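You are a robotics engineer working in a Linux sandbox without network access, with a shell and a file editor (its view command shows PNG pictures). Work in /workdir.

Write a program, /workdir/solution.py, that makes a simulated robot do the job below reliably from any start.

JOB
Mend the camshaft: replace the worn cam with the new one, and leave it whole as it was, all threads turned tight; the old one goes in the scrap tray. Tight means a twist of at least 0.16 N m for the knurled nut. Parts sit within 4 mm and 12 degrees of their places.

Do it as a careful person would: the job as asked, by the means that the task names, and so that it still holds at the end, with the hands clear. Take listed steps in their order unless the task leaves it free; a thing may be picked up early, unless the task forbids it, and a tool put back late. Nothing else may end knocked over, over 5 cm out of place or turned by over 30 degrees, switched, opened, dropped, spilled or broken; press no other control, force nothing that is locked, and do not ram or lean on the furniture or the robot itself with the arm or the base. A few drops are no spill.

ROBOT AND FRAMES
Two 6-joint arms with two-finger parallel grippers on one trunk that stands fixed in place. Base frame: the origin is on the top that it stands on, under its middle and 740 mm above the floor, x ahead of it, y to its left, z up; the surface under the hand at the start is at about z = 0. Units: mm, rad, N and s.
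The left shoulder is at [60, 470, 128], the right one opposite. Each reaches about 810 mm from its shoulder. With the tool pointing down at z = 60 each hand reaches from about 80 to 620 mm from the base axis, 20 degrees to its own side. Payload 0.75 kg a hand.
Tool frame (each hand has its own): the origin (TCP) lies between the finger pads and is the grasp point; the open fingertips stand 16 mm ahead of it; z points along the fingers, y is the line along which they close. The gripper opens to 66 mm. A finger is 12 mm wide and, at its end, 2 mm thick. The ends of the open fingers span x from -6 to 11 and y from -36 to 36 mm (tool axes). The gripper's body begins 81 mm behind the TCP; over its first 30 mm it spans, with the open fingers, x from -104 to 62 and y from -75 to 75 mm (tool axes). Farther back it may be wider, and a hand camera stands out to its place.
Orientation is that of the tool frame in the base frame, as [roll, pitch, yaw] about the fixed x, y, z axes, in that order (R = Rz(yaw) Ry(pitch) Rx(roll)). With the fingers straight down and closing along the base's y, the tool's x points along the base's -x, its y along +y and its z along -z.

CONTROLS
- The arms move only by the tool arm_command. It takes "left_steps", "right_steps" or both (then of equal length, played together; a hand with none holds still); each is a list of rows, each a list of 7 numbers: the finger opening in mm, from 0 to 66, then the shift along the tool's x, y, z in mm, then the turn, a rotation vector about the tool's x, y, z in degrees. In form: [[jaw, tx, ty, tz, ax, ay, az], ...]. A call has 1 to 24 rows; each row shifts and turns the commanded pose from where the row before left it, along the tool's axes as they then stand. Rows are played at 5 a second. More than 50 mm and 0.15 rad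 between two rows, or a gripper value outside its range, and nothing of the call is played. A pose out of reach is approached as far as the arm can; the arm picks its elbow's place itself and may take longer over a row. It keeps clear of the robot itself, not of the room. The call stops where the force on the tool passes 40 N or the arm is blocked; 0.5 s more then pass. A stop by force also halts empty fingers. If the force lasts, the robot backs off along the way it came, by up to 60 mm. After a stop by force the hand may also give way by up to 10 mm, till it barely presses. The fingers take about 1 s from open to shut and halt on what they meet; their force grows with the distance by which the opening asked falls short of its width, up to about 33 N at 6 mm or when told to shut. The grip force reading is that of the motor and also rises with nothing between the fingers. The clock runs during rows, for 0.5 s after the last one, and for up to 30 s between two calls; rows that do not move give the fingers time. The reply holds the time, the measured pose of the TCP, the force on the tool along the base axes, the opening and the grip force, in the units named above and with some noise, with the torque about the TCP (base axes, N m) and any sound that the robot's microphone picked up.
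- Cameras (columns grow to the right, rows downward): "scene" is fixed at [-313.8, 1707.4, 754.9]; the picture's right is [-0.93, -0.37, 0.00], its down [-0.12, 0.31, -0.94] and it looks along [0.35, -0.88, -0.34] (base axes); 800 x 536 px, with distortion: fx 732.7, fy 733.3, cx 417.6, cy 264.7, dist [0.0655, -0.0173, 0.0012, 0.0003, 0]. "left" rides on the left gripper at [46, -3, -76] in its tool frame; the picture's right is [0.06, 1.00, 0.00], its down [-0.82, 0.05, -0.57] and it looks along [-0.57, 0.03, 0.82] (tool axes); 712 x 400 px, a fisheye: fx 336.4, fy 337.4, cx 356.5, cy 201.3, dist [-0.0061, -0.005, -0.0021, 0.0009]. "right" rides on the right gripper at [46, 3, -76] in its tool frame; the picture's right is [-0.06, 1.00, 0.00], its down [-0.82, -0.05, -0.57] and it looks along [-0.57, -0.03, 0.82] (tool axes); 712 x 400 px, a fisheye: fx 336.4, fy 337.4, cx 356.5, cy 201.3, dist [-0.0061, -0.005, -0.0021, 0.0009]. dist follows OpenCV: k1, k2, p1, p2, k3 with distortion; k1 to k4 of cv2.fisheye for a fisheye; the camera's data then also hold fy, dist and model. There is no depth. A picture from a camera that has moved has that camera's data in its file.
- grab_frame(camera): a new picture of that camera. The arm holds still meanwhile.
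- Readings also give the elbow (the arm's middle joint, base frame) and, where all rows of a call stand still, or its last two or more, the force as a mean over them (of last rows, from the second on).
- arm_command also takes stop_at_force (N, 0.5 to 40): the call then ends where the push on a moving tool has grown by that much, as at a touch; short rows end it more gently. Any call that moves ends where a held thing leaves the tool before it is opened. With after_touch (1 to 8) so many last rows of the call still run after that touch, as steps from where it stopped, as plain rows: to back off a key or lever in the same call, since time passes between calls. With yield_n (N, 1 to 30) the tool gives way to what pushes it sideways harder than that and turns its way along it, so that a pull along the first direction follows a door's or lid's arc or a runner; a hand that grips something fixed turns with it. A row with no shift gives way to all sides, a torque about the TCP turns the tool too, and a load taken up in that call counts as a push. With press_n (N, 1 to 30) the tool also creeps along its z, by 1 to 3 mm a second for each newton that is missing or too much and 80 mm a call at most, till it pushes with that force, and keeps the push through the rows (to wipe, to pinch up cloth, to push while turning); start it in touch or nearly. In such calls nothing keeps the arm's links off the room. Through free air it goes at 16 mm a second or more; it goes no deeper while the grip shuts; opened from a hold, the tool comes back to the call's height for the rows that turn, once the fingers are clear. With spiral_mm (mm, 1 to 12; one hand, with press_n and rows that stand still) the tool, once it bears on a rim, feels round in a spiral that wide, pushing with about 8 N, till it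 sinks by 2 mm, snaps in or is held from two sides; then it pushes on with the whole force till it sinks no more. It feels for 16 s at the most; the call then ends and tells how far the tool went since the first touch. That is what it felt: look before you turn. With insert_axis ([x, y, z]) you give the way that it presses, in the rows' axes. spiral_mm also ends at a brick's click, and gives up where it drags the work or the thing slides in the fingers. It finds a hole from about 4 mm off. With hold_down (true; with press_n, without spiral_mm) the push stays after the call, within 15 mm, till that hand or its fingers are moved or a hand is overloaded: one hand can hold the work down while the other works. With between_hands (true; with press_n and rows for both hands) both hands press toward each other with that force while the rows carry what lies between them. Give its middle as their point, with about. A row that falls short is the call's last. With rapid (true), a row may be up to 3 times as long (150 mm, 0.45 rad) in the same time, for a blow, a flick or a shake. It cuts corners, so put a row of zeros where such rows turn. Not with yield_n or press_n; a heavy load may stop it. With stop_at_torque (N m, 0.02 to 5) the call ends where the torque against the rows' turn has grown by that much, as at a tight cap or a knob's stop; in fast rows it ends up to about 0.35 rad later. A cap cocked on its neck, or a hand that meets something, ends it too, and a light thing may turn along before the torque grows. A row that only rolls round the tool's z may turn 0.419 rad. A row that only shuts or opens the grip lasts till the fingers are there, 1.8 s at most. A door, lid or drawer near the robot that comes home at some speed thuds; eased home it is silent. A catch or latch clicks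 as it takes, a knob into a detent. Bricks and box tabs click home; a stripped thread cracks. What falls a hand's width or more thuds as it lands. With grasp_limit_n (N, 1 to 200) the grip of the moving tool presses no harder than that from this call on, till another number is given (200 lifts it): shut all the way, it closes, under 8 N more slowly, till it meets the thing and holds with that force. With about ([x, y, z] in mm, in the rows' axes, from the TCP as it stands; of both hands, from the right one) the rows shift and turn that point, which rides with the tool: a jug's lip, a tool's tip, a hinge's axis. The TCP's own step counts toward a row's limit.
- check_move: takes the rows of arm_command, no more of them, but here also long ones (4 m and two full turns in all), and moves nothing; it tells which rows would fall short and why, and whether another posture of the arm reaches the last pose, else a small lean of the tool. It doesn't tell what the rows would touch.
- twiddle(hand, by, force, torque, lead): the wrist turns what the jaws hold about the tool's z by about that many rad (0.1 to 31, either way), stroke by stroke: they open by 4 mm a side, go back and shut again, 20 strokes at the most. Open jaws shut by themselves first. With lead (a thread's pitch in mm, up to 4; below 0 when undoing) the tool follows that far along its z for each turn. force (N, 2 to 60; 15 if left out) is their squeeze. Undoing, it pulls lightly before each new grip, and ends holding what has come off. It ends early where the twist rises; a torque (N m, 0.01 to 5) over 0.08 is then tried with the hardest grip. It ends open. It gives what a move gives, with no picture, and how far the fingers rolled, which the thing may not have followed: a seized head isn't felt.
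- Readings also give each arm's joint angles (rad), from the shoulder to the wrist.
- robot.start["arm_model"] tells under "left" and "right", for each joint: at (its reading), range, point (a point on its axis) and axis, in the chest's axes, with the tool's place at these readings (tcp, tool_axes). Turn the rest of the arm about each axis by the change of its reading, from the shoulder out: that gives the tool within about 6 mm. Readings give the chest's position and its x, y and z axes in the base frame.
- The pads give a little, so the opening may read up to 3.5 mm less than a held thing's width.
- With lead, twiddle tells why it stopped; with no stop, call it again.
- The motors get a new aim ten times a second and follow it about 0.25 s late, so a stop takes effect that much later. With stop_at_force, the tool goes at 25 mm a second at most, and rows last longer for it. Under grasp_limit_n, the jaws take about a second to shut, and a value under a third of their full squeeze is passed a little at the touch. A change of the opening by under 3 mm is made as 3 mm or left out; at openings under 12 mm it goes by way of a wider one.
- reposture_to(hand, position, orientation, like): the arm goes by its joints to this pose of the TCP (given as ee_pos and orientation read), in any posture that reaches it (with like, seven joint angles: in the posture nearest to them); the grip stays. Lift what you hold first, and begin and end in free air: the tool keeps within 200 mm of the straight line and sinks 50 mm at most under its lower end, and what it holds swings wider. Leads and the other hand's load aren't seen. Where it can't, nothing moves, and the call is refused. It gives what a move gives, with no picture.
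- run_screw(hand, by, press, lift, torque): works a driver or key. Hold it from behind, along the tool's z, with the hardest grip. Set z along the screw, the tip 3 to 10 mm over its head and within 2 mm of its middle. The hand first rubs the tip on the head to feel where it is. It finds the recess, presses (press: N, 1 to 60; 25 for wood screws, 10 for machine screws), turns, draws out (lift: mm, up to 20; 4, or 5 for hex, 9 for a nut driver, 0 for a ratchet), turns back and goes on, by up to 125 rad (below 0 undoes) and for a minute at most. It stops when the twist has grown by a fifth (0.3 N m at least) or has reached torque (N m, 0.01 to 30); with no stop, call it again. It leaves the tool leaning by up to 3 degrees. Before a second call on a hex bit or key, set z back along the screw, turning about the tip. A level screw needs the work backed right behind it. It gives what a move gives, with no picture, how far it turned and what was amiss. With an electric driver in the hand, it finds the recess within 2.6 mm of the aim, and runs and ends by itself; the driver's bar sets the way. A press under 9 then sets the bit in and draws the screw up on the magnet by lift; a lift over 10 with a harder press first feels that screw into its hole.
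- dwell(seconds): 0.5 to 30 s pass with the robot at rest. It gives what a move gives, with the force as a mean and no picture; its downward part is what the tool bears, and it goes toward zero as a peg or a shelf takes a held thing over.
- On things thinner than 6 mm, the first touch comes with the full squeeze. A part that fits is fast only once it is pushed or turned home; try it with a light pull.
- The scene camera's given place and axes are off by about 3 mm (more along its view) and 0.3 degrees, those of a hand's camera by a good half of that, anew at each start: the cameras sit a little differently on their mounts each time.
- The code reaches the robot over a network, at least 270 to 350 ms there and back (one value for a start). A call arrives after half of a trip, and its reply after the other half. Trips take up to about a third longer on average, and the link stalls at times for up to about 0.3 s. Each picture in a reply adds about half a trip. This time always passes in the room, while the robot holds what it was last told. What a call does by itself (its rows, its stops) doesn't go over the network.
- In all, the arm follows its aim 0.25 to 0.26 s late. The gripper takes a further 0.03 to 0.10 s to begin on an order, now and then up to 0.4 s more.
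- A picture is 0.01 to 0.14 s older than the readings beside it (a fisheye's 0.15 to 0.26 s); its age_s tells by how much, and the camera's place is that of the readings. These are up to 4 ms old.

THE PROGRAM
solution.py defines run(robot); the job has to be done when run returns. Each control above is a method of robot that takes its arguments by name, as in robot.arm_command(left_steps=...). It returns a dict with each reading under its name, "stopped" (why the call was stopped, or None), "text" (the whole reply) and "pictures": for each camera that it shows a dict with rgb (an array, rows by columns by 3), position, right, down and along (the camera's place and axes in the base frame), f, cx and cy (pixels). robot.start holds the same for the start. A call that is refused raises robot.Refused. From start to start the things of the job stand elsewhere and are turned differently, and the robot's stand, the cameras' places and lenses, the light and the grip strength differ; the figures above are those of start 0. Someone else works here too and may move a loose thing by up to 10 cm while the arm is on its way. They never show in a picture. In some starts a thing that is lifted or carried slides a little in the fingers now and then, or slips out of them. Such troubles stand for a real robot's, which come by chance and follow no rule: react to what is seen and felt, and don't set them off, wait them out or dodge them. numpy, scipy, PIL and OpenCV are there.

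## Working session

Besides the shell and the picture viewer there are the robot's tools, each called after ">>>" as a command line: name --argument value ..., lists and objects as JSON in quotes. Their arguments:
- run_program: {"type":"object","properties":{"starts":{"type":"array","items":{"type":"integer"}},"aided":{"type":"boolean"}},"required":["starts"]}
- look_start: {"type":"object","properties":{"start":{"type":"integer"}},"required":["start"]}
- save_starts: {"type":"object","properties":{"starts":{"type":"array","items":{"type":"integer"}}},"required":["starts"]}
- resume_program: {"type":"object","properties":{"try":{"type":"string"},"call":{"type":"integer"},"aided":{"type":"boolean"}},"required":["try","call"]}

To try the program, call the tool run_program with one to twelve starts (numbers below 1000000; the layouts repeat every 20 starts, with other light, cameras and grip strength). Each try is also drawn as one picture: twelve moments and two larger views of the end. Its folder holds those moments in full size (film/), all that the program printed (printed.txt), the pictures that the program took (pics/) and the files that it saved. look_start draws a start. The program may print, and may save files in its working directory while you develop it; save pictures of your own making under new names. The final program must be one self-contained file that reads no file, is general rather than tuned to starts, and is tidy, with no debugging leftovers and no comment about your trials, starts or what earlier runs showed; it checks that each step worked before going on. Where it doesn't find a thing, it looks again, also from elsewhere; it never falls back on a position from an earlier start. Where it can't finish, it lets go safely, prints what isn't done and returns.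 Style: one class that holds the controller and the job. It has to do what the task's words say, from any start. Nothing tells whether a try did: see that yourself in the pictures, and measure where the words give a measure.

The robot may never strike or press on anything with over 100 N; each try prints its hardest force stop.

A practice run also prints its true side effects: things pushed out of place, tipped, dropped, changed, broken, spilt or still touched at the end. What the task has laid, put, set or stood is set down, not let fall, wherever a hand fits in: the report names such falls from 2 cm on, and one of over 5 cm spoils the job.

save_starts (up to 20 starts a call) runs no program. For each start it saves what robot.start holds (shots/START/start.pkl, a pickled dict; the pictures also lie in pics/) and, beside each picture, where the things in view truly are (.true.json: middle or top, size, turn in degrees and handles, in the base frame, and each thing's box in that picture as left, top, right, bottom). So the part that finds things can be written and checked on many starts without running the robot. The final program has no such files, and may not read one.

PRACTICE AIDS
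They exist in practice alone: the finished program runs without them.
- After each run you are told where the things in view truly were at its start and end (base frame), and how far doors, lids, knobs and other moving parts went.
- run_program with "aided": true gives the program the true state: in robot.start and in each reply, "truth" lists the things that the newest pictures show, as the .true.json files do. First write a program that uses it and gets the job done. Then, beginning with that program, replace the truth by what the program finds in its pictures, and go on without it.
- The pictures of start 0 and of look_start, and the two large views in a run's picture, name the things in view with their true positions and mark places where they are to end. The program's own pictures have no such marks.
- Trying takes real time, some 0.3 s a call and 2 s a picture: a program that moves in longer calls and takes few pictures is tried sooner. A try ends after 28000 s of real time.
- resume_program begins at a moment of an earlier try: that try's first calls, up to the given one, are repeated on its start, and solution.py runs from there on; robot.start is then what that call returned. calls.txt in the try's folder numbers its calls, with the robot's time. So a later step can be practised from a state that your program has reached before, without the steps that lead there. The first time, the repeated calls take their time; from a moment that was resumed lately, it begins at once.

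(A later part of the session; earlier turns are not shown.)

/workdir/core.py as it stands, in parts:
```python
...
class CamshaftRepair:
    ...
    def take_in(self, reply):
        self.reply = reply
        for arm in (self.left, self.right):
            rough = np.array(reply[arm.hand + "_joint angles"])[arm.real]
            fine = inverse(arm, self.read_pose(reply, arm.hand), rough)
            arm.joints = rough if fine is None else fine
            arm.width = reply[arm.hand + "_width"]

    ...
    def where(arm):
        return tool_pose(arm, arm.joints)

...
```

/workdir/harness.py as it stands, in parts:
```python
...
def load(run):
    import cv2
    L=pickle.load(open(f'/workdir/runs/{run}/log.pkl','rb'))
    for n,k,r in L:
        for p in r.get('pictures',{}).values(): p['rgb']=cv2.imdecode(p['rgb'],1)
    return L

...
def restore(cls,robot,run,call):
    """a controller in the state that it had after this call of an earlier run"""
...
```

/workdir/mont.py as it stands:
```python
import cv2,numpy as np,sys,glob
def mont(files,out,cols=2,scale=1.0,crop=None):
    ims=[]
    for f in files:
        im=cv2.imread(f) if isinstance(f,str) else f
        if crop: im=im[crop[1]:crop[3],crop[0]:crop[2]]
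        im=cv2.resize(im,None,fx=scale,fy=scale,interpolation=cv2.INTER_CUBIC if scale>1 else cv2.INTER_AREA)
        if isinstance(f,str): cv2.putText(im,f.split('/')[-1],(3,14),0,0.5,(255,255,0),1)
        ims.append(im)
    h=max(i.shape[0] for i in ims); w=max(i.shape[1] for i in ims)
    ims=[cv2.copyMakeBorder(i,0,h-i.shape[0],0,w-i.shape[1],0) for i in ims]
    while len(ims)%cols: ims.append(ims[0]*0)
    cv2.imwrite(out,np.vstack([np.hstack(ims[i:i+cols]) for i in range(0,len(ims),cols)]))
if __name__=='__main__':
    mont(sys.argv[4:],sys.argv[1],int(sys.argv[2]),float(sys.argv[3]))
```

```bash
cd /workdir; cat > t21.py <<'E'
import sys,pickle,glob,re
import numpy as np
for d in sorted(sum([glob.glob('runs/%s_*/log.pkl'%a) for a in sys.argv[1:]],[])):
    L=pickle.load(open(d,'rb')); out=[]; thud=[i for i,(n,k,r) in enumerate(L) if 'thud' in str(r.get('heard'))]
    def nut(r): return next((t['centre'][2] for t in r.get('truth',[]) if 'nut' in t['name']),np.nan)
    for i,(n,k,r) in enumerate(L):
        if k.get('stop_at_torque'):
            out.append('%+.0f/%.0f'%(r['left_ee_pos'][2]-L[i-1][2]['left_ee_pos'][2],nut(r)))
    print(d.split('/')[1],' '.join(out),thud or '')
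E
python3 t21.py 037 038 039 040
```

```text
037_start4100 -0/171 -1/170 -0/169 -1/168 -0/167 -0/166 -1/165 +0/165 +0/165 
037_start4201 -0/171 -1/170 -1/169 -2/168 -0/167 -1/166 -1/165 +0/165 -1/164 -0/164 -0/163 +0/163 
037_start4302 -1/171 -1/170 -0/169 -1/168 -1/166 -0/166 -0/165 +0/165 -0/165 
037_start4403 -1/171 -2/170 -1/169 -2/168 -1/167 -1/166 -0/166 -0/165 -0/165 
037_start4504 -0/171 -2/170 -0/169 -1/168 -1/167 -1/166 -1/165 -0/165 -0/165 
037_start4605 -1/172 -0/171 -0/170 -1/168 -1/167 -1/167 -1/166 -0/166 -1/165 -1/165 
037_start4706 -0/171 -1/170 -1/169 -1/168 -0/167 -1/166 -0/165 -0/165 +0/165 
037_start4807 -0/171 -1/170 -0/169 -1/168 -0/167 -1/166 -0/165 +0/165 -0/164 -1/164 -0/163 -0/163 
037_start4908 -1/171 -1/170 -1/169 -1/168 -1/166 -1/166 +0/165 -1/165 -0/165 
037_start5009 -0/171 -1/170 -0/169 -1/168 -0/166 -0/166 -0/165 +1/165 -0/165 
037_start5110 -1/171 -1/170 -1/169 -1/168 -1/167 -0/166 -1/165 -0/165 -0/165 
037_start5211 -1/171 -1/170 -1/169 -1/168 -1/166 -0/166 -0/165 -0/165 +0/165 
038_start4302 -1/171 -1/170 -1/169 -1/168 -1/166 -0/166 -1/165 -0/165 +0/165 
038_start4504 -2/171 -1/170 -1/169 -1/168 -1/167 -1/166 -1/165 -0/165 -0/164 -0/164 -1/163 -0/163 
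038_start5211 -0/172 -1/171 -1/170 -1/168 -1/167 -1/167 -0/166 -0/166 -0/165 -0/164 -0/164 -0/163 -0/163 
038_start5312 -1/171 -1/170 -0/169 -1/168 -1/166 -1/166 -0/165 -1/165 -0/165 
038_start5413 -1/171 -1/170 -1/169 -1/168 -1/166 -0/166 -1/165 -1/165 -0/165 
038_start5514  
038_start5615 +0/172 -1/171 -1/170 -1/168 -1/167 -0/167 -0/166 -0/166 -1/165 -0/165 
038_start5716 -1/171 -1/170 -1/169 -1/168 -1/166 -0/166 -0/165 -0/165 -0/165 [205]
038_start5817 -1/171 -1/170 -1/169 -1/168 -1/166 -0/166 -1/165 -0/165 -1/165 
038_start5918 -1/171 -1/170 -1/169 -0/168 -1/166 +0/166 -1/165 +0/165 -0/164 -0/164 -0/163 +0/163 
038_start6019 -1/171 -1/170 -1/169 -1/168 -1/166 -0/166 -0/165 -1/165 +0/165 
038_start6120 -0/171 -1/170 -1/169 -1/168 -1/167 -1/166 -0/165 -0/165 +0/165 
039_start5514  
039_start6214  
039_start6301 -2/172 -1/171 -1/169 -1/168 -1/167 -1/167 -0/166 -0/166 -0/165 -0/164 -1/164 -1/163 -0/163 
039_start6404 -1/172 -1/171 -1/170 -1/168 -1/167 -0/167 -0/166 -0/166 -0/165 -0/165 
039_start6508 -1/171 -1/170 -1/169 -1/168 -1/167 -0/166 -0/165 -0/165 -0/165 
039_start6609 -0/172 -0/171 -1/170 -1/168 -1/167 -0/167 -0/166 -0/166 -0/165 -0/165 
039_start6712 -1/171 -1/170 -1/169 -1/168 -1/166 -0/166 -0/165 -0/165 -0/165 
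039_start6813 -2/171 -1/170 -1/169 -0/168 -1/167 -0/166 -0/165 -0/165 -0/165 
039_start6915 -1/171 -0/170 -1/169 -1/168 -0/167 +0/166 -0/165 -0/165 -0/165 
039_start7016 -1/171 -1/170 -1/169 -1/168 -1/166 -0/166 -0/165 -0/165 +0/165 
039_start7118 -1/171 -1/170 -1/169 -1/168 -1/166 -1/166 -0/165 -0/165 -0/164 +0/164 -1/163 +0/163 
039_start7203 -1/171 -1/170 -1/169 -1/168 -1/167 -0/166 -1/165 -1/165 -0/164 -0/164 -0/163 -0/163 
040_start5514 -0/172 -1/170 -1/169 -1/168 -1/167 -0/166 -1/166 -1/165 -0/165 -0/164 -0/164 -0/163 +0/163 
040_start6214 -1/171 -1/170 -1/169 -1/168 -1/166 -0/166 -0/165 -1/165 +0/165 
040_start7314 -1/171 -1/170 -1/169 -1/168 -1/166 -1/166 -0/165 -1/165 -0/164 -0/164 -0/163 +0/163 
040_start7400 -1/171 -1/170 -1/169 -1/168 -1/166 -0/166 -0/165 -0/165 -0/165 
040_start7502 -1/171 -0/170 -0/169 -1/168 -1/166 +0/166 -0/165 -0/165 +0/165 
040_start7605 +7/179 -1/171 -1/170 -1/169 -1/168 -1/166 -0/166 -1/165 -0/165 -1/164 -0/164 -0/163 +0/163 [384]
040_start7706 -1/171 -1/170 -1/169 -1/168 -1/166 -0/166 -1/165 -1/165 -0/165 
040_start7807 -1/171 -1/170 -1/169 -1/168 -1/166 -0/166 -0/165 -0/165 -0/165 
040_start7910 -1/171 -1/170 -1/169 -1/168 -1/166 -1/166 -1/165 -1/165 +0/165 
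040_start8011 -1/171 -1/170 -1/169 -1/168 -1/166 -0/166 -1/165 -0/165 -0/165 
040_start8117 -1/172 -0/171 -1/170 -1/168 -1/167 +0/167 -1/166 -0/166 -0/165 +0/164 -1/164 -0/163 -1/163 
040_start8219 +0/172 -0/171 -1/170 -1/169 -1/167 +0/167 -1/166 -0/166 -0/165 -0/165 -0/164 +0/164 -1/163 
```

```bash
cd /workdir; for r in 040_start5514 040_start6214; do echo $r; awk '/do_up_nut/{f=1} f' runs/$r/out.txt | grep -v regrip | cut -c1-110 | tail -42; done; cat runs/040_start5514/printed.txt | head; ls notes* *.md 2>/dev/null
```

```text
040_start5514
#366 705s   do_up_nut 
#371     roll -2.8 -> True q6 -2.78 T 0.01 (-1 0 182.7 122)
#377     roll -2.8 -> True q6 -2.78 T 0.05 (-1 1 182.0 122)
#383     roll -2.8 -> True q6 -2.78 T 0.04 (-0 0 182.1 122)
#389     roll -2.8 -> True q6 -2.78 T 0.07 (-1 2 179.0 122)
#395     roll -2.8 -> True q6 -2.78 T 0.02 (-2 2 178.4 122)
#401     roll -2.8 -> True q6 -2.79 T 0.07 (-2 2 177.9 122)
#408     roll -2.8 -> True q6 -2.79 T 0.05 (-1 1 179.0 121)
#415     roll -2.8 -> True q6 -2.79 T 0.06 (-0 -0 180.7 121)
#422     roll -2.8 -> False q6 -0.94 T -0.01 (-1 -2 180.8 -132)
#425       roll -1.0 -> True q6 -0.94 T 0.39 (-1 -2 180.8 -133)
#425     pull_tight  -> True q6 -0.94 T 0.39 (-1 -2 180.8 -133)
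#431       roll 2.7 -> True q6 2.75 T 0.16 (1 3 173.3 80)
#432       roll 2.7 -> True q6 2.72 T 0.35 (1 3 173.2 78)
#431     pull_tight  -> True q6 2.72 T 0.35 (1 3 173.2 78)
#433     set_jaw left 66.0 -> None w 66.0
#434 862s   leave_shaft 
#434     slide left (-0 3 206.0 76) 100 -> True [ 0.8 -0.2 -1.1][-0.  -0.1 -0.2] F[-1 -1 -4]
#435 864s let_go 
#435   set_jaw left 66.0 -> None w 66.0
#436 865s   retire left
#436     travel left (108 434 330.3 -28) -> None [ 0.1 -1.3  2.3][-0.1 -0.  -0.2]
040_start6214
#382 738s   do_up_nut 
#387     roll -2.8 -> True q6 -2.78 T 0.1 (-2 2 183.8 122)
#393     roll -2.8 -> True q6 -2.78 T 0.05 (-2 2 182.5 123)
#399     roll -2.8 -> True q6 -2.79 T 0.03 (-2 2 182.5 122)
#405     roll -2.8 -> True q6 -2.79 T 0.01 (-2 2 180.1 122)
#411     roll -2.8 -> True q6 -2.78 T 0.04 (-2 2 179.8 122)
#417     roll -2.8 -> True q6 -2.79 T 0.03 (-2 2 178.6 122)
#424     roll -2.8 -> False q6 -1.36 T -0.06 (-4 -2 179.0 -157)
#427       roll -1.4 -> True q6 -1.38 T 0.3 (-4 -2 179.0 -158)
#428       roll -1.4 -> True q6 -1.42 T 0.32 (-4 -2 179.0 -160)
#427     pull_tight  -> True q6 -1.42 T 0.32 (-4 -2 179.0 -160)
#434       roll 2.7 -> True q6 2.76 T 0.3 (0 4 176.0 80)
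#435       roll 2.7 -> True q6 2.72 T 0.35 (1 4 176.1 78)
#434     pull_tight  -> True q6 2.72 T 0.35 (1 4 176.1 78)
#436     set_jaw left 66.0 -> None w 66.0
#437 858s   leave_shaft 
#437     slide left (-1 4 206.0 75) 100 -> True [0.6 0.6 3.8][-0.  -0.3 -0.2] F[ 0 -1 -3]
#438 860s let_go 
#438   set_jaw left 66.0 -> None w 66.0
#439 861s   retire left
#439     travel left (108 433 330.3 -28) -> None [-0.9 -0.9 -0.3][-0.1 -0.3 -0.2]
```

```bash
cd /workdir; cat > t22.py <<'E'
import sys,pickle,glob
for run in sys.argv[1:]:
    L=pickle.load(open(f'runs/{run}/log.pkl','rb')); last=None; print(run)
    if run==sys.argv[1]: print([t for t in L[0][2]['truth'] if 'nut' in t['name'] or 'spacer' in t['name'] or 'yellow' in t['name']])
    for m,(n,k,r) in enumerate(L):
        if 'truth' not in r: continue
        sh=[t for t in L[0][2]['truth'] if 'nut' in t['name']][0]['centre']
        s=sorted((t['centre'][2],t['name'].replace('cam ','')[:3]) for t in r['truth'] if 'centre' in t and abs(t['centre'][0]-sh[0])<8 and abs(t['centre'][1]-sh[1])<8 and 60<t['centre'][2]<173)
        s=' '.join('%s%d'%(b,a) for a,b in s)
        if s!=last or r.get('heard'): print(' ',m,s,r.get('heard') or '')
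        last=s
E
python3 t22.py 040_start5514 040_start6214
```

```text
040_start5514
[{'name': 'cam spacer', 'centre': [145.0, 40.0, 76.0], 'size': [32.0, 32.0, 10.0], 'yaw': -90.0, 'tilt': 0, 'foot_top_z': [71.0, 81.0]}, {'name': 'cam spacer', 'centre': [145.0, 40.0, 97.0], 'size': [32.0, 32.0, 10.0], 'yaw': -90.0, 'tilt': 0, 'foot_top_z': [92.0, 102.0]}, {'name': 'cam spacer', 'centre': [145.0, 40.0, 117.0], 'size': [32.0, 32.0, 10.0], 'yaw': -90.0, 'tilt': 0, 'foot_top_z': [112.0, 122.0]}, {'name': 'cam spacer', 'centre': [145.0, 40.0, 138.0], 'size': [32.0, 32.0, 10.0], 'yaw': -90.0, 'tilt': 0, 'foot_top_z': [133.0, 143.0]}, {'name': 'yellow cam', 'centre': [143.0, 37.0, 149.0], 'size': [46.0, 54.0, 11.0], 'yaw': -30.0, 'tilt': 0, 'foot_top_z': [143.0, 154.0]}, {'name': 'knurled nut', 'centre': [145.0, 40.0, 165.0], 'size': [34.0, 34.0, 17.0], 'yaw': -90.0, 'tilt': 0, 'foot_top_z': [156.0, 173.0]}]
  0 blu65 spa76 whi86 spa97 wor107 spa117 gre128 spa138 yel149 knu165 
  40 blu65 spa76 whi86 spa97 wor107 spa117 gre128 spa138 yel149 knu166 
  46 blu65 spa76 whi86 spa97 wor107 spa117 gre128 spa138 yel149 knu167 
  52 blu65 spa76 whi86 spa97 wor107 spa117 gre128 spa138 yel149 knu168 
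  58 blu65 spa76 whi86 spa97 wor107 spa117 gre128 spa138 yel149 knu169 
  64 blu65 spa76 whi86 spa97 wor107 spa117 gre128 spa138 yel149 knu170 
  70 blu65 spa76 whi86 spa97 wor107 spa117 gre128 spa138 yel149 knu171 
  76 blu65 spa76 whi86 spa97 wor107 spa117 gre128 spa138 yel149 knu172 
  83 blu65 spa76 whi86 spa97 wor107 spa117 gre128 spa138 yel149 
  103 blu65 spa76 whi86 spa97 wor107 spa117 gre128 spa138 
  121 blu65 spa76 whi86 spa97 wor107 spa118 gre128 spa139 
  122 blu65 spa76 whi86 spa97 wor107 spa118 gre128 
  140 blu65 spa76 whi86 spa97 wor107 spa118 
  158 blu65 spa76 whi86 spa97 wor107 
  179 blu65 spa76 whi86 spa97 
  243 blu65 spa76 whi86 spa97 new167 
  244 blu65 spa76 whi86 spa97 new151 
  245 blu65 spa76 whi86 spa97 new107 
  267 blu65 spa76 whi86 spa97 new107 spa167 
  268 blu65 spa76 whi86 spa97 new107 spa153 
  269 blu65 spa76 whi86 spa97 new107 spa118 
  289 blu65 spa76 whi86 spa97 new107 spa118 gre166 
  290 blu65 spa76 whi86 spa97 new107 spa118 gre153 
  291 blu65 spa76 whi86 spa96 new107 spa117 gre128 
  292 blu65 spa76 whi86 spa97 new107 spa117 gre128 
  293 blu65 spa76 whi86 spa97 new107 spa118 gre128 
  309 blu65 spa76 whi86 spa97 new107 spa118 gre128 spa169 
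  310 blu65 spa76 whi86 spa97 new107 spa118 gre128 spa151 
  311 blu65 spa76 whi86 spa97 new107 spa118 gre128 spa142 
  313 blu65 spa76 whi86 spa97 new107 spa117 gre128 spa138 
  333 blu65 spa76 whi86 spa97 new107 spa117 gre128 spa138 yel166 
  334 blu65 spa76 whi86 spa97 new107 spa117 gre128 spa138 yel150 
  335 blu65 spa76 whi86 spa97 new107 spa117 gre128 spa138 yel149 
  357 blu65 spa76 whi86 spa97 new107 spa117 gre128 spa138 yel149 knu172 
  377 blu65 spa76 whi86 spa97 new107 spa117 gre128 spa138 yel149 knu170 
  383 blu65 spa76 whi86 spa97 new107 spa117 gre128 spa138 yel149 knu169 
  389 blu65 spa76 whi86 spa97 new107 spa117 gre128 spa138 yel149 knu168 
  395 blu65 spa76 whi86 spa97 new107 spa117 gre128 spa138 yel149 knu167 
  401 blu65 spa76 whi86 spa97 new107 spa117 gre128 spa138 yel149 knu166 
  408 blu65 spa76 whi86 spa97 new107 spa117 gre128 spa138 yel149 knu165 
  409 blu65 spa76 whi86 spa97 new107 spa118 gre128 spa139 yel149 knu165 
  415 blu65 spa76 whi86 spa97 new107 spa118 gre128 spa139 yel149 knu164 
  422 blu65 spa76 whi86 spa97 new107 spa118 gre128 spa139 yel149 knu163 
040_start6214
  0 blu65 spa76 whi86 spa97 wor107 spa117 gre128 spa138 yel149 knu165 
  40 blu65 spa76 whi86 spa97 wor107 spa117 gre128 spa138 yel149 knu166 
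  46 blu65 spa76 whi86 spa97 wor107 spa117 gre128 spa138 yel149 knu167 
  50 blu65 spa76 whi86 spa97 wor107 spa117 gre128 spa138 yel149 knu168 
  56 blu65 spa76 whi86 spa97 wor107 spa117 gre128 spa138 yel149 knu169 
  62 blu65 spa76 whi86 spa97 wor107 spa117 gre128 spa138 yel149 knu170 
  68 blu65 spa76 whi86 spa97 wor107 spa117 gre128 spa138 yel149 knu171 
  74 blu65 spa76 whi86 spa97 wor107 spa117 gre128 spa138 yel149 knu172 
  79 blu65 spa76 whi86 spa97 wor107 spa117 gre128 spa138 yel149 
  99 blu65 spa76 whi86 spa97 wor107 spa117 gre128 spa138 
  117 blu65 spa76 whi86 spa97 wor107 spa118 gre128 spa139 
  118 blu65 spa76 whi86 spa97 wor107 spa118 gre128 
  136 blu65 spa76 whi86 spa97 wor107 spa118 
  153 blu65 spa76 whi86 spa97 wor107 
  174 blu65 spa76 whi86 spa97 
  238 blu65 spa76 whi86 spa97 new166 
  239 blu65 spa76 whi86 spa97 new153 
  240 blu65 spa76 whi86 spa97 new107 
  262 blu65 spa76 whi86 spa97 new107 spa170 
  263 blu65 spa76 whi86 spa97 new107 spa153 
  264 blu65 spa76 whi86 spa97 new107 spa120 
  265 blu65 spa76 whi86 spa97 new107 spa119 
  266 blu65 spa76 whi86 spa97 new107 spa118 
  309 blu65 spa76 whi86 spa97 new107 spa118 gre167 
  310 blu65 spa76 whi86 spa97 new107 spa118 gre152 
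  311 blu65 spa76 whi86 spa97 new107 spa117 gre128 
  313 blu65 spa76 whi86 spa97 new107 spa118 gre128 
  329 blu65 spa76 whi86 spa97 new107 spa118 gre128 spa169 
  330 blu65 spa76 whi86 spa97 new107 spa118 gre128 spa152 
  331 blu65 spa76 whi86 spa97 new107 spa118 gre128 spa140 
  333 blu65 spa76 whi86 spa97 new107 spa117 gre128 spa138 
  351 blu65 spa76 whi86 spa97 new107 spa117 gre128 spa138 yel167 
  352 blu65 spa76 whi86 spa97 new107 spa117 gre128 spa138 yel152 
  353 blu65 spa76 whi86 spa97 new107 spa117 gre128 spa138 yel149 
  371 blu65 spa76 whi86 spa97 new107 spa117 gre128 spa138 yel149 knu172 
  387 blu65 spa76 whi86 spa97 new107 spa117 gre128 spa138 yel149 knu171 
  393 blu65 spa76 whi86 spa97 new107 spa117 gre128 spa138 yel149 knu170 
  399 blu65 spa76 whi86 spa97 new107 spa117 gre128 spa138 yel149 knu169 
  405 blu65 spa76 whi86 spa97 new107 spa117 gre128 spa138 yel149 knu168 
  411 blu65 spa76 whi86 spa97 new107 spa117 gre128 spa138 yel149 knu166 
  418 blu65 spa76 whi86 spa97 new107 spa117 gre128 spa138 yel149 knu165 
```

```bash
cd /workdir; cat > t23.py <<'E'
import sys,pickle,glob,numpy as np
rows=[]
for d in sorted(sum([glob.glob('runs/%s_*/log.pkl'%a) for a in sys.argv[1:]],[])):
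    L=pickle.load(open(d,'rb')); run=d.split('/')[1]
    idx=[i for i,(n,k,r) in enumerate(L) if k.get('stop_at_torque')]
    if not idx: continue
    def get(r,name,z=None): return next((t for t in r.get('truth',[]) if name in t['name'] and 'centre' in t and (z is None or abs(t['centre'][2]-z)<4)),None)
    seq=[];rise=None;last=None
    for i in range(idx[0]-2,len(L)):
        r=L[i][2]; s=get(r,'spacer',138); nt=get(r,'nut')
        if nt: last=nt
        if s and rise is None and s['centre'][2]==139: rise='rise@%d(%s jaw%s) nut %d yaw %d'%(i,'roll' if i in idx else 'after+%d'%(i-max([x for x in idx if x<i] or [0])),r.get('left_width'),nt['centre'][2],nt['yaw'])
    r=L[idx[-1]][2]
    ys=[(get(r,n,z) or {}).get('yaw') for n,z in (('new',107),('spacer',117),('green',128),('spacer',138),('yellow',149))]
    rows.append((last['centre'][2],run,last['yaw'],ys,rise,[get(L[i][2],'nut')['yaw'] for i in idx if get(L[i][2],'nut') and get(L[i][2],'nut')['centre'][2]<=165]))
for r in sorted(rows): print(*r)
E
python3 t23.py 037 038 039 040
```

```text
163.0 037_start4201 142.0 [31.0, None, -149.0, None, -32.0] None [101.0, -93.0, 139.0, -53.0, 179.0, 151.0]
163.0 037_start4807 148.0 [30.0, -90.0, -150.0, -91.0, -31.0] rise@353(roll jaw32.9) nut 165 yaw -93 [97.0, -93.0, 134.0, -56.0, 176.0, 158.0]
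163.0 038_start4504 162.0 [30.0, -90.0, -150.0, -90.0, -31.0] rise@372(roll jaw33.1) nut 165 yaw -78 [112.0, -78.0, 153.0, -34.0, -160.0, 171.0]
163.0 038_start5211 -97.0 [31.0, None, -150.0, None, -31.0] None [126.0, -65.0, 166.0, -19.0, -93.0]
163.0 038_start5918 151.0 [30.0, -66.0, -151.0, -130.0, -32.0] rise@369(roll jaw33.1) nut 165 yaw -104 [87.0, -104.0, 128.0, -56.0, 177.0, 158.0]
163.0 039_start6301 -69.0 [31.0, None, -150.0, None, -31.0] None [137.0, -55.0, 176.0, -12.0, -68.0]
163.0 039_start7118 151.0 [31.0, -90.0, -150.0, -120.0, -31.0] rise@407(roll jaw33.0) nut 165 yaw -104 [87.0, -104.0, 128.0, -61.0, 175.0, 156.0]
163.0 039_start7203 157.0 [30.0, -91.0, -150.0, -90.0, -31.0] rise@387(roll jaw33.0) nut 165 yaw -87 [105.0, -87.0, 145.0, -44.0, -172.0, 167.0]
163.0 040_start5514 -27.0 [31.0, -60.0, -149.0, -90.0, -31.0] rise@409(roll jaw33.0) nut 165 yaw 145 [-86.0, 145.0, -45.0, -171.0, -4.0, -27.0]
163.0 040_start7314 148.0 [30.0, None, -151.0, None, -31.0] None [78.0, -114.0, 118.0, -72.0, 166.0, 150.0]
163.0 040_start7605 -133.0 [31.0, -66.0, -150.0, -91.0, -31.0] rise@506(roll jaw33.3) nut 165 yaw 159 [159.0, -29.0, -155.0, 13.0, -115.0, -127.0]
163.0 040_start8117 -103.0 [31.0, -90.0, -150.0, -77.0, -31.0] rise@411(roll jaw33.3) nut 164 yaw -62 [128.0, -62.0, 170.0, -16.0, -101.0]
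163.0 040_start8219 -118.0 [31.0, -90.0, -150.0, -90.0, -31.0] rise@385(roll jaw32.4) nut 166 yaw -88 [143.0, -49.0, -177.0, -2.0, -114.0]
165.0 037_start4100 -175.0 [31.0, -60.0, -150.0, -120.0, -31.0] None [98.0, -93.0, -166.0]
165.0 037_start4302 -152.0 [30.0, -91.0, -151.0, -90.0, -31.0] None [86.0, -106.0, -148.0]
165.0 037_start4403 161.0 [30.0, -99.0, -150.0, -93.0, -31.0] None [-102.0, 165.0]
165.0 037_start4504 -152.0 [29.0, -91.0, -151.0, -91.0, -32.0] None [91.0, -99.0, -149.0]
165.0 037_start4605 -89.0 [31.0, -89.0, -150.0, -101.0, -31.0] None [88.0, -81.0]
165.0 037_start4706 -163.0 [30.0, -97.0, -149.0, -90.0, -31.0] None [94.0, -98.0, -162.0]
165.0 037_start4908 -143.0 [31.0, -91.0, -150.0, -82.0, -31.0] None [103.0, -89.0, -142.0]
165.0 037_start5009 -166.0 [31.0, -90.0, -149.0, -89.0, -31.0] None [76.0, -115.0, -156.0]
165.0 037_start5110 -150.0 [31.0, None, -150.0, -61.0, -31.0] None [101.0, -90.0, -141.0]
165.0 037_start5211 -175.0 [30.0, None, -150.0, None, -31.0] None [65.0, -127.0, -173.0]
165.0 038_start4302 -155.0 [31.0, -91.0, -149.0, -142.0, -30.0] None [88.0, -99.0, -154.0]
165.0 038_start5312 -143.0 [31.0, 150.0, -149.0, -86.0, -31.0] None [96.0, -95.0, -137.0]
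165.0 038_start5413 136.0 [31.0, -90.0, -149.0, -95.0, -30.0] None [20.0, -171.0, 142.0]
165.0 038_start5615 -51.0 [31.0, -105.0, -149.0, -100.0, -31.0] None [126.0, -41.0]
165.0 038_start5716 -162.0 [31.0, 179.0, -150.0, -86.0, -30.0] None [81.0, -105.0, -156.0]
165.0 038_start5817 -154.0 [31.0, -89.0, -150.0, None, -31.0] None [87.0, -104.0, -153.0]
165.0 038_start6019 -142.0 [30.0, -77.0, -150.0, -90.0, -30.0] None [110.0, -82.0, -138.0]
165.0 038_start6120 -146.0 [31.0, -90.0, -149.0, -91.0, -30.0] None [101.0, -89.0, -139.0]
165.0 039_start6404 -29.0 [31.0, -90.0, -150.0, -89.0, -31.0] None [143.0, -19.0]
165.0 039_start6508 -160.0 [31.0, -90.0, -150.0, -98.0, -31.0] None [84.0, -108.0, -147.0]
165.0 039_start6609 -44.0 [30.0, -91.0, -150.0, -90.0, -31.0] None [133.0, -30.0]
165.0 039_start6712 -159.0 [31.0, None, -150.0, -84.0, -31.0] None [85.0, -103.0, -156.0]
165.0 039_start6813 -160.0 [31.0, -64.0, -148.0, -89.0, -30.0] None [96.0, -96.0, -158.0]
165.0 039_start6915 -168.0 [31.0, -90.0, -150.0, -120.0, -31.0] None [96.0, -96.0, -166.0]
165.0 039_start7016 -161.0 [30.0, -90.0, -149.0, -89.0, -31.0] None [77.0, -114.0, -149.0]
165.0 040_start6214 -148.0 [31.0, -60.0, -149.0, -90.0, -31.0] None [87.0, -99.0, -142.0]
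165.0 040_start7400 -146.0 [31.0, None, -150.0, None, -30.0] None [99.0, -90.0, -140.0]
165.0 040_start7502 -152.0 [30.0, -91.0, -150.0, -120.0, -31.0] None [85.0, -106.0, -145.0]
165.0 040_start7706 -154.0 [31.0, None, -150.0, None, -31.0] None [87.0, -105.0, -153.0]
165.0 040_start7807 -161.0 [31.0, -89.0, -150.0, -61.0, -31.0] None [81.0, -110.0, -153.0]
165.0 040_start7910 -155.0 [31.0, -90.0, -149.0, -60.0, -31.0] None [87.0, -106.0, -151.0]
165.0 040_start8011 -157.0 [31.0, -91.0, -150.0, -90.0, -31.0] None [94.0, -98.0, -154.0]
```

```bash
cd /workdir; cat > t24.py <<'E'
import sys,pickle,glob,numpy as np
from dbg import *
from harness import restore
import harness
rows=[]
for d in sorted(sum([glob.glob('runs/%s_*/log.pkl'%a) for a in sys.argv[1:]],[])):
    L=pickle.load(open(d,'rb')); run=d.split('/')[1]
    idx=[i for i,(n,k,r) in enumerate(L) if k.get('stop_at_torque')]
    if not idx: continue
    class R: start=L[0][2]
    harness.first_start=lambda run:L[0][2]
    j=restore(CamshaftRepair,R,run,idx[0])
    def get(r,name,z=None): return next((t for t in r.get('truth',[]) if name in t['name'] and 'centre' in t and (z is None or abs(t['centre'][2]-z)<4)),None)
    out=[]
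    for i in idx:
        r=L[i][2]; nt=get(r,'nut'); s=get(r,'spacer',138); j.take_in(r); T=j.where(j.left)
        if nt['centre'][2]<=166: out.append('%d%s z%.0f Fz%.0f T%.2f%s'%(nt['centre'][2]%10,'^' if s and s['centre'][2]==139 else '',T[2,3],r['left_contact_force'][2],r['left_torque'][2],'!' if r['stopped'] else ''))
    rows.append((nt['centre'][2],run,' | '.join(out[:6])))
for r in sorted(rows): print(*r)
E
python3 t24.py 039 040
```

```text
163.0 039_start6301 6 z180 Fz4 T0.07 | 6 z178 Fz-1 T0.04 | 5 z178 Fz4 T0.07 | 4 z181 Fz-1 T0.00 | 4 z180 Fz3 T0.07 | 3 z181 Fz-0 T0.04
163.0 039_start7118 6 z178 Fz4 T0.07 | 6 z178 Fz0 T0.01 | 5 z177 Fz5 T0.04 | 5^ z179 Fz-1 T0.02 | 4^ z179 Fz0 T0.03 | 4^ z181 Fz0 T0.06
163.0 039_start7203 6 z179 Fz0 T0.06 | 5 z178 Fz4 T0.08 | 5^ z180 Fz1 T0.03 | 4^ z179 Fz3 T0.06 | 4^ z180 Fz0 T0.04 | 3^ z180 Fz0 T0.07
163.0 040_start5514 6 z179 Fz-0 T0.01 | 6 z178 Fz2 T0.07 | 5 z180 Fz3 T0.03 | 5^ z179 Fz4 T0.05 | 4^ z181 Fz1 T0.05 | 4^ z181 Fz6 T0.06
163.0 040_start7314 6 z182 Fz6 T0.02 | 6 z181 Fz-1 T-0.03 | 5 z180 Fz2 T0.05 | 5 z182 Fz0 T0.00 | 4 z182 Fz2 T0.10 | 4 z182 Fz-0 T0.01
163.0 040_start7605 6 z183 Fz9 T0.08 | 6 z179 Fz0 T0.06 | 5^ z178 Fz6 T0.05 | 5^ z182 Fz-0 T0.04 | 4^ z182 Fz3 T0.02 | 4^ z182 Fz0 T0.03
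163.0 040_start8117 6 z179 Fz4 T0.04 | 6 z179 Fz-6 T0.06 | 5 z178 Fz2 T0.03 | 4^ z181 Fz0 T0.07 | 4^ z181 Fz2 T0.08 | 3^ z183 Fz0 T0.06
163.0 040_start8219 6 z180 Fz0 T0.05 | 6^ z181 Fz-1 T0.03 | 5^ z181 Fz2 T0.04 | 5^ z182 Fz-1 T0.04 | 4^ z182 Fz-1 T0.03 | 4^ z183 Fz-0 T0.06
165.0 039_start6404 6 z179 Fz4 T0.05 | 6 z181 Fz-4 T0.04 | 5 z180 Fz1 T0.00 | 5 z181 Fz4 T-0.27!
165.0 039_start6508 6 z178 Fz0 T0.05 | 5 z178 Fz0 T0.09 | 5 z179 Fz-0 T0.05 | 5 z178 Fz0 T-0.14!
165.0 039_start6609 6 z178 Fz4 T0.06 | 6 z180 Fz-3 T0.07 | 5 z180 Fz3 T0.06 | 5 z184 Fz-0 T-0.17!
165.0 039_start6712 6 z179 Fz2 T0.08 | 6 z178 Fz0 T0.06 | 5 z177 Fz0 T0.03 | 5 z177 Fz0 T0.02 | 5 z177 Fz0 T-0.08!
165.0 039_start6813 6 z177 Fz8 T0.05 | 5 z176 Fz-1 T0.06 | 5 z180 Fz0 T0.05 | 5 z180 Fz-0 T-0.15!
165.0 039_start6915 6 z179 Fz-1 T0.05 | 5 z179 Fz-1 T0.06 | 5 z179 Fz0 T0.00 | 5 z179 Fz3 T-0.01!
165.0 039_start7016 6 z178 Fz6 T0.01 | 6 z176 Fz-1 T0.06 | 5 z176 Fz5 T0.05 | 5 z178 Fz0 T0.04 | 5 z178 Fz-0 T-0.23!
165.0 040_start6214 6 z180 Fz3 T0.04 | 6 z179 Fz-3 T-0.01 | 5 z179 Fz1 T0.03 | 5 z179 Fz-3 T0.05 | 5 z179 Fz0 T-0.29!
165.0 040_start7400 6 z180 Fz5 T0.06 | 6 z180 Fz0 T0.09 | 5 z179 Fz1 T0.04 | 5 z177 Fz-1 T0.07 | 5 z176 Fz0 T-0.25!
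165.0 040_start7502 6 z183 Fz1 T0.05 | 6 z181 Fz-5 T0.01 | 5 z181 Fz3 T0.04 | 5 z180 Fz-4 T0.03 | 5 z180 Fz0 T-0.33!
165.0 040_start7706 6 z180 Fz4 T0.03 | 6 z178 Fz-4 T0.07 | 5 z178 Fz2 T0.05 | 5 z181 Fz1 T0.07 | 5 z180 Fz-0 T-0.31!
165.0 040_start7807 6 z179 Fz5 T0.04 | 6 z179 Fz0 T0.01 | 5 z179 Fz-0 T0.01 | 5 z179 Fz-1 T0.05 | 5 z179 Fz0 T-0.28!
165.0 040_start7910 6 z179 Fz5 T0.04 | 6 z177 Fz0 T0.02 | 5 z177 Fz1 T0.06 | 5 z178 Fz0 T0.05 | 5 z178 Fz-0 T-0.36!
165.0 040_start8011 6 z179 Fz3 T0.08 | 6 z178 Fz-0 T0.01 | 5 z178 Fz2 T0.08 | 5 z178 Fz1 T0.02 | 5 z178 Fz0 T-0.20!
```

```bash
cd /workdir; cat > t25.py <<'E'
import sys,pickle,glob
for run in sys.argv[1:]:
    L=pickle.load(open(f'runs/{run}/log.pkl','rb')); last=None; print(run)
    idx=[i for i,(n,k,r) in enumerate(L) if k.get('stop_at_torque')]
    sh=[t for t in L[0][2]['truth'] if 'nut' in t['name']][0]['centre']
    for m in [0]+list(range(idx[0]-12,len(L))):
        r=L[m][2]
        s=sorted((t['centre'][2],t['name'].replace('cam ','')[:3],t['foot_top_z'],t['yaw'],t['tilt'],t['centre']) for t in r['truth'] if 'centre' in t and abs(t['centre'][0]-sh[0])<8 and abs(t['centre'][1]-sh[1])<8 and 60<t['centre'][2]<173)
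        s=' '.join('%s%d/%d/%d'%(b,f[0],a,f[1])+('y%d'%y if a>100 and b!='knu' else '')+('t%d'%t if t else '') for a,b,f,y,t,c in s)
        if s!=last or r.get('heard'): print(' ',m,'R' if m in idx else ' ',s,r.get('heard') or '')
        last=s
E
python3 t25.py 040_start8219 040_start8117 040_start7910
```

```text
040_start8219
  0   blu60/65/71 spa71/76/81 whi81/86/92 spa92/97/102 wor101/107/112y30 spa112/117/122y-90 gre122/128/133y-150 spa133/138/143y-90 yel143/149/154y-30 knu156/165/173 
  336   blu60/65/71 spa71/76/81 whi81/86/92 spa92/97/102 new101/107/112y31 spa112/117/122y-90 gre122/128/133y-150 spa133/138/143y-90 yel143/149/154y-30 knu164/172/181 
  348 R blu60/65/71 spa71/76/81 whi81/86/92 spa92/97/102 new101/107/112y31 spa112/117/122y-90 gre122/128/133y-150 spa133/138/143y-90 yel143/149/154y-30 knu163/172/180 
  354 R blu60/65/71 spa71/76/81 whi81/86/92 spa92/97/102 new101/107/112y31 spa112/117/122y-90 gre122/128/133y-150 spa133/138/143y-90 yel143/149/154y-30 knu162/171/179 
  360 R blu60/65/71 spa71/76/81 whi81/86/92 spa92/97/102 new101/107/112y31 spa112/117/122y-90 gre122/128/133y-150 spa133/138/143y-90 yel143/149/154y-30 knu161/170/178 
  366 R blu60/65/71 spa71/76/81 whi81/86/92 spa92/97/102 new101/107/112y31 spa112/117/122y-90 gre122/128/133y-150 spa133/138/143y-90 yel143/149/154y-30 knu160/169/177 
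  372 R blu60/65/71 spa71/76/81 whi81/86/92 spa92/97/102 new101/107/112y31 spa112/117/122y-90 gre122/128/133y-150 spa133/138/143y-90 yel143/149/154y-30 knu159/167/176 
  378 R blu60/65/71 spa71/76/81 whi81/86/92 spa92/97/102 new101/107/112y31 spa112/117/122y-90 gre122/128/133y-150 spa133/138/143y-90 yel143/149/154y-30 knu158/167/175 
  379 R blu60/65/71 spa71/76/81 whi81/86/92 spa92/97/102 new101/107/112y31 spa112/117/122y-90 gre122/128/133y-150 spa133/138/143y-90 yel143/149/154y-30 knu158/166/175 
  385 R blu60/65/71 spa71/76/81 whi81/86/92 spa92/97/102 new102/107/113y31 spa113/118/123y-90 gre123/128/134y-150 spa134/139/144y-90 yel144/149/155y-30 knu157/166/174 
  386 R blu60/65/71 spa71/76/81 whi81/86/92 spa92/97/102 new102/107/113y31 spa113/118/123y-90 gre123/128/134y-150 spa134/139/144y-90 yel144/149/155y-30 knu157/165/174 
  392 R blu60/65/71 spa71/76/81 whi81/86/92 spa92/97/102 new102/107/113y31 spa113/118/123y-90 gre123/128/134y-150 spa134/139/144y-90 yel144/149/155y-30 knu156/165/173 
  393 R blu60/65/71 spa71/76/81 whi81/86/92 spa92/97/102 new102/107/113y31 spa113/118/123y-90 gre123/128/134y-150 spa134/139/144y-90 yel144/149/155y-30 knu156/164/173 
  399 R blu60/65/71 spa71/76/81 whi81/86/92 spa92/97/102 new102/107/113y31 spa113/118/123y-90 gre123/128/134y-150 spa134/139/144y-90 yel144/149/155y-30 knu155/164/172 
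  400 R blu60/65/71 spa71/76/81 whi81/86/92 spa92/97/102 new102/107/113y31 spa113/118/123y-90 gre123/128/134y-150 spa134/139/144y-90 yel144/149/155y-31 knu155/163/172 
040_start8117
  0   blu60/65/71 spa71/76/81 whi81/86/92 spa92/97/102 wor101/107/112y30 spa112/117/122y-90 gre122/128/133y-150 spa133/138/143y-90 yel143/149/154y-30 knu156/165/173 
  355   blu60/65/71 spa71/76/81 whi81/86/92 spa92/97/102 new101/107/112y31 spa112/117/122y-90 gre122/128/133y-150 spa133/138/143y-76 yel143/149/154y-30 knu164/172/181 
  366   blu60/65/71 spa71/76/81 whi81/86/92 spa92/97/102 new101/107/112y31 spa112/117/122y-90 gre122/128/133y-150 spa133/138/143y-76 yel143/149/154y-30 
  367 R blu60/65/71 spa71/76/81 whi81/86/92 spa92/97/102 new101/107/112y31 spa112/117/122y-90 gre122/128/133y-150 spa133/138/143y-76 yel143/149/154y-30 knu163/172/180 
  373 R blu60/65/71 spa71/76/81 whi81/86/92 spa92/97/102 new101/107/112y31 spa112/117/122y-90 gre122/128/133y-150 spa133/138/143y-76 yel143/149/154y-30 knu162/171/179 
  379 R blu60/65/71 spa71/76/81 whi81/86/92 spa92/97/102 new101/107/112y31 spa112/117/122y-90 gre122/128/133y-150 spa133/138/143y-76 yel143/149/154y-30 knu161/170/178 
  385 R blu60/65/71 spa71/76/81 whi81/86/92 spa92/97/102 new101/107/112y31 spa112/117/122y-90 gre122/128/133y-150 spa133/138/143y-76 yel143/149/154y-30 knu160/168/177 
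  391 R blu60/65/71 spa71/76/81 whi81/86/92 spa92/97/102 new101/107/112y31 spa112/117/122y-90 gre122/128/133y-150 spa133/138/143y-76 yel143/149/154y-30 knu159/167/176 
  397 R blu60/65/71 spa71/76/81 whi81/86/92 spa92/97/102 new101/107/112y31 spa112/117/122y-90 gre122/128/133y-150 spa133/138/143y-76 yel143/149/154y-30 knu158/167/175 
  398 R blu60/65/71 spa71/76/81 whi81/86/92 spa92/97/102 new101/107/112y31 spa112/117/122y-90 gre122/128/133y-150 spa133/138/143y-76 yel143/149/154y-30 knu158/166/175 
  404 R blu60/65/71 spa71/76/81 whi81/86/92 spa92/97/102 new101/107/112y31 spa112/117/122y-90 gre122/128/133y-150 spa133/138/143y-76 yel143/149/154y-30 knu157/166/174 
  405 R blu60/65/71 spa71/76/81 whi81/86/92 spa92/97/102 new101/107/112y31 spa112/117/122y-90 gre122/128/133y-150 spa133/138/143y-76 yel143/149/154y-30 knu157/165/174 
  411 R blu60/65/71 spa71/76/81 whi81/86/92 spa92/97/102 new102/107/113y31 spa113/118/123y-90 gre123/128/134y-150 spa134/139/144y-76 yel144/149/155y-30 knu156/164/173 
  418 R blu60/65/71 spa71/76/81 whi81/86/92 spa92/97/102 new102/107/113y31 spa113/118/123y-90 gre123/128/134y-150 spa134/139/144y-76 yel144/149/155y-30 knu155/163/172 
  419 R blu60/65/71 spa71/76/81 whi81/86/92 spa92/97/102 new102/107/113y31 spa113/118/123y-90 gre123/128/134y-150 spa134/139/144y-77 yel144/149/155y-31 knu155/163/172 
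040_start7910
  0   blu60/65/71 spa71/76/81 whi81/86/92 spa92/97/102 wor101/107/112y30 spa112/117/122y-90 gre122/128/133y-150 spa133/138/143y-90 yel143/149/154y-30 knu156/165/173 
  345   blu60/65/71 spa71/76/81 whi81/86/92 spa92/97/102 new101/107/112y31 spa112/117/122y-90 gre122/128/133y-149 spa133/138/143y-60 yel143/149/154y-31 knu164/172/181 
  357 R blu60/65/71 spa71/76/81 whi81/86/92 spa92/97/102 new101/107/112y31 spa112/117/122y-90 gre122/128/133y-149 spa133/138/143y-60 yel143/149/154y-31 knu162/171/179 
  363 R blu60/65/71 spa71/76/81 whi81/86/92 spa92/97/102 new101/107/112y31 spa112/117/122y-90 gre122/128/133y-149 spa133/138/143y-60 yel143/149/154y-31 knu161/170/178 
  369 R blu60/65/71 spa71/76/81 whi81/86/92 spa92/97/102 new101/107/112y31 spa112/117/122y-90 gre122/128/133y-149 spa133/138/143y-60 yel143/149/154y-31 knu160/169/177 
  375 R blu60/65/71 spa71/76/81 whi81/86/92 spa92/97/102 new101/107/112y31 spa112/117/122y-90 gre122/128/133y-149 spa133/138/143y-60 yel143/149/154y-31 knu159/168/176 
  381 R blu60/65/71 spa71/76/81 whi81/86/92 spa92/97/102 new101/107/112y31 spa112/117/122y-90 gre122/128/133y-149 spa133/138/143y-60 yel143/149/154y-31 knu158/166/175 
  387 R blu60/65/71 spa71/76/81 whi81/86/92 spa92/97/102 new101/107/112y31 spa112/117/122y-90 gre122/128/133y-149 spa133/138/143y-60 yel143/149/154y-31 knu157/166/174 
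  388 R blu60/65/71 spa71/76/81 whi81/86/92 spa92/97/102 new101/107/112y31 spa112/117/122y-90 gre122/128/133y-149 spa133/138/143y-60 yel143/149/154y-31 knu157/165/174 
  394 R blu60/65/71 spa71/76/81 whi81/86/92 spa92/97/102 new101/107/112y31 spa112/117/122y-90 gre122/128/133y-149 spa133/138/143y-60 yel143/149/154y-31 knu156/165/173 
```

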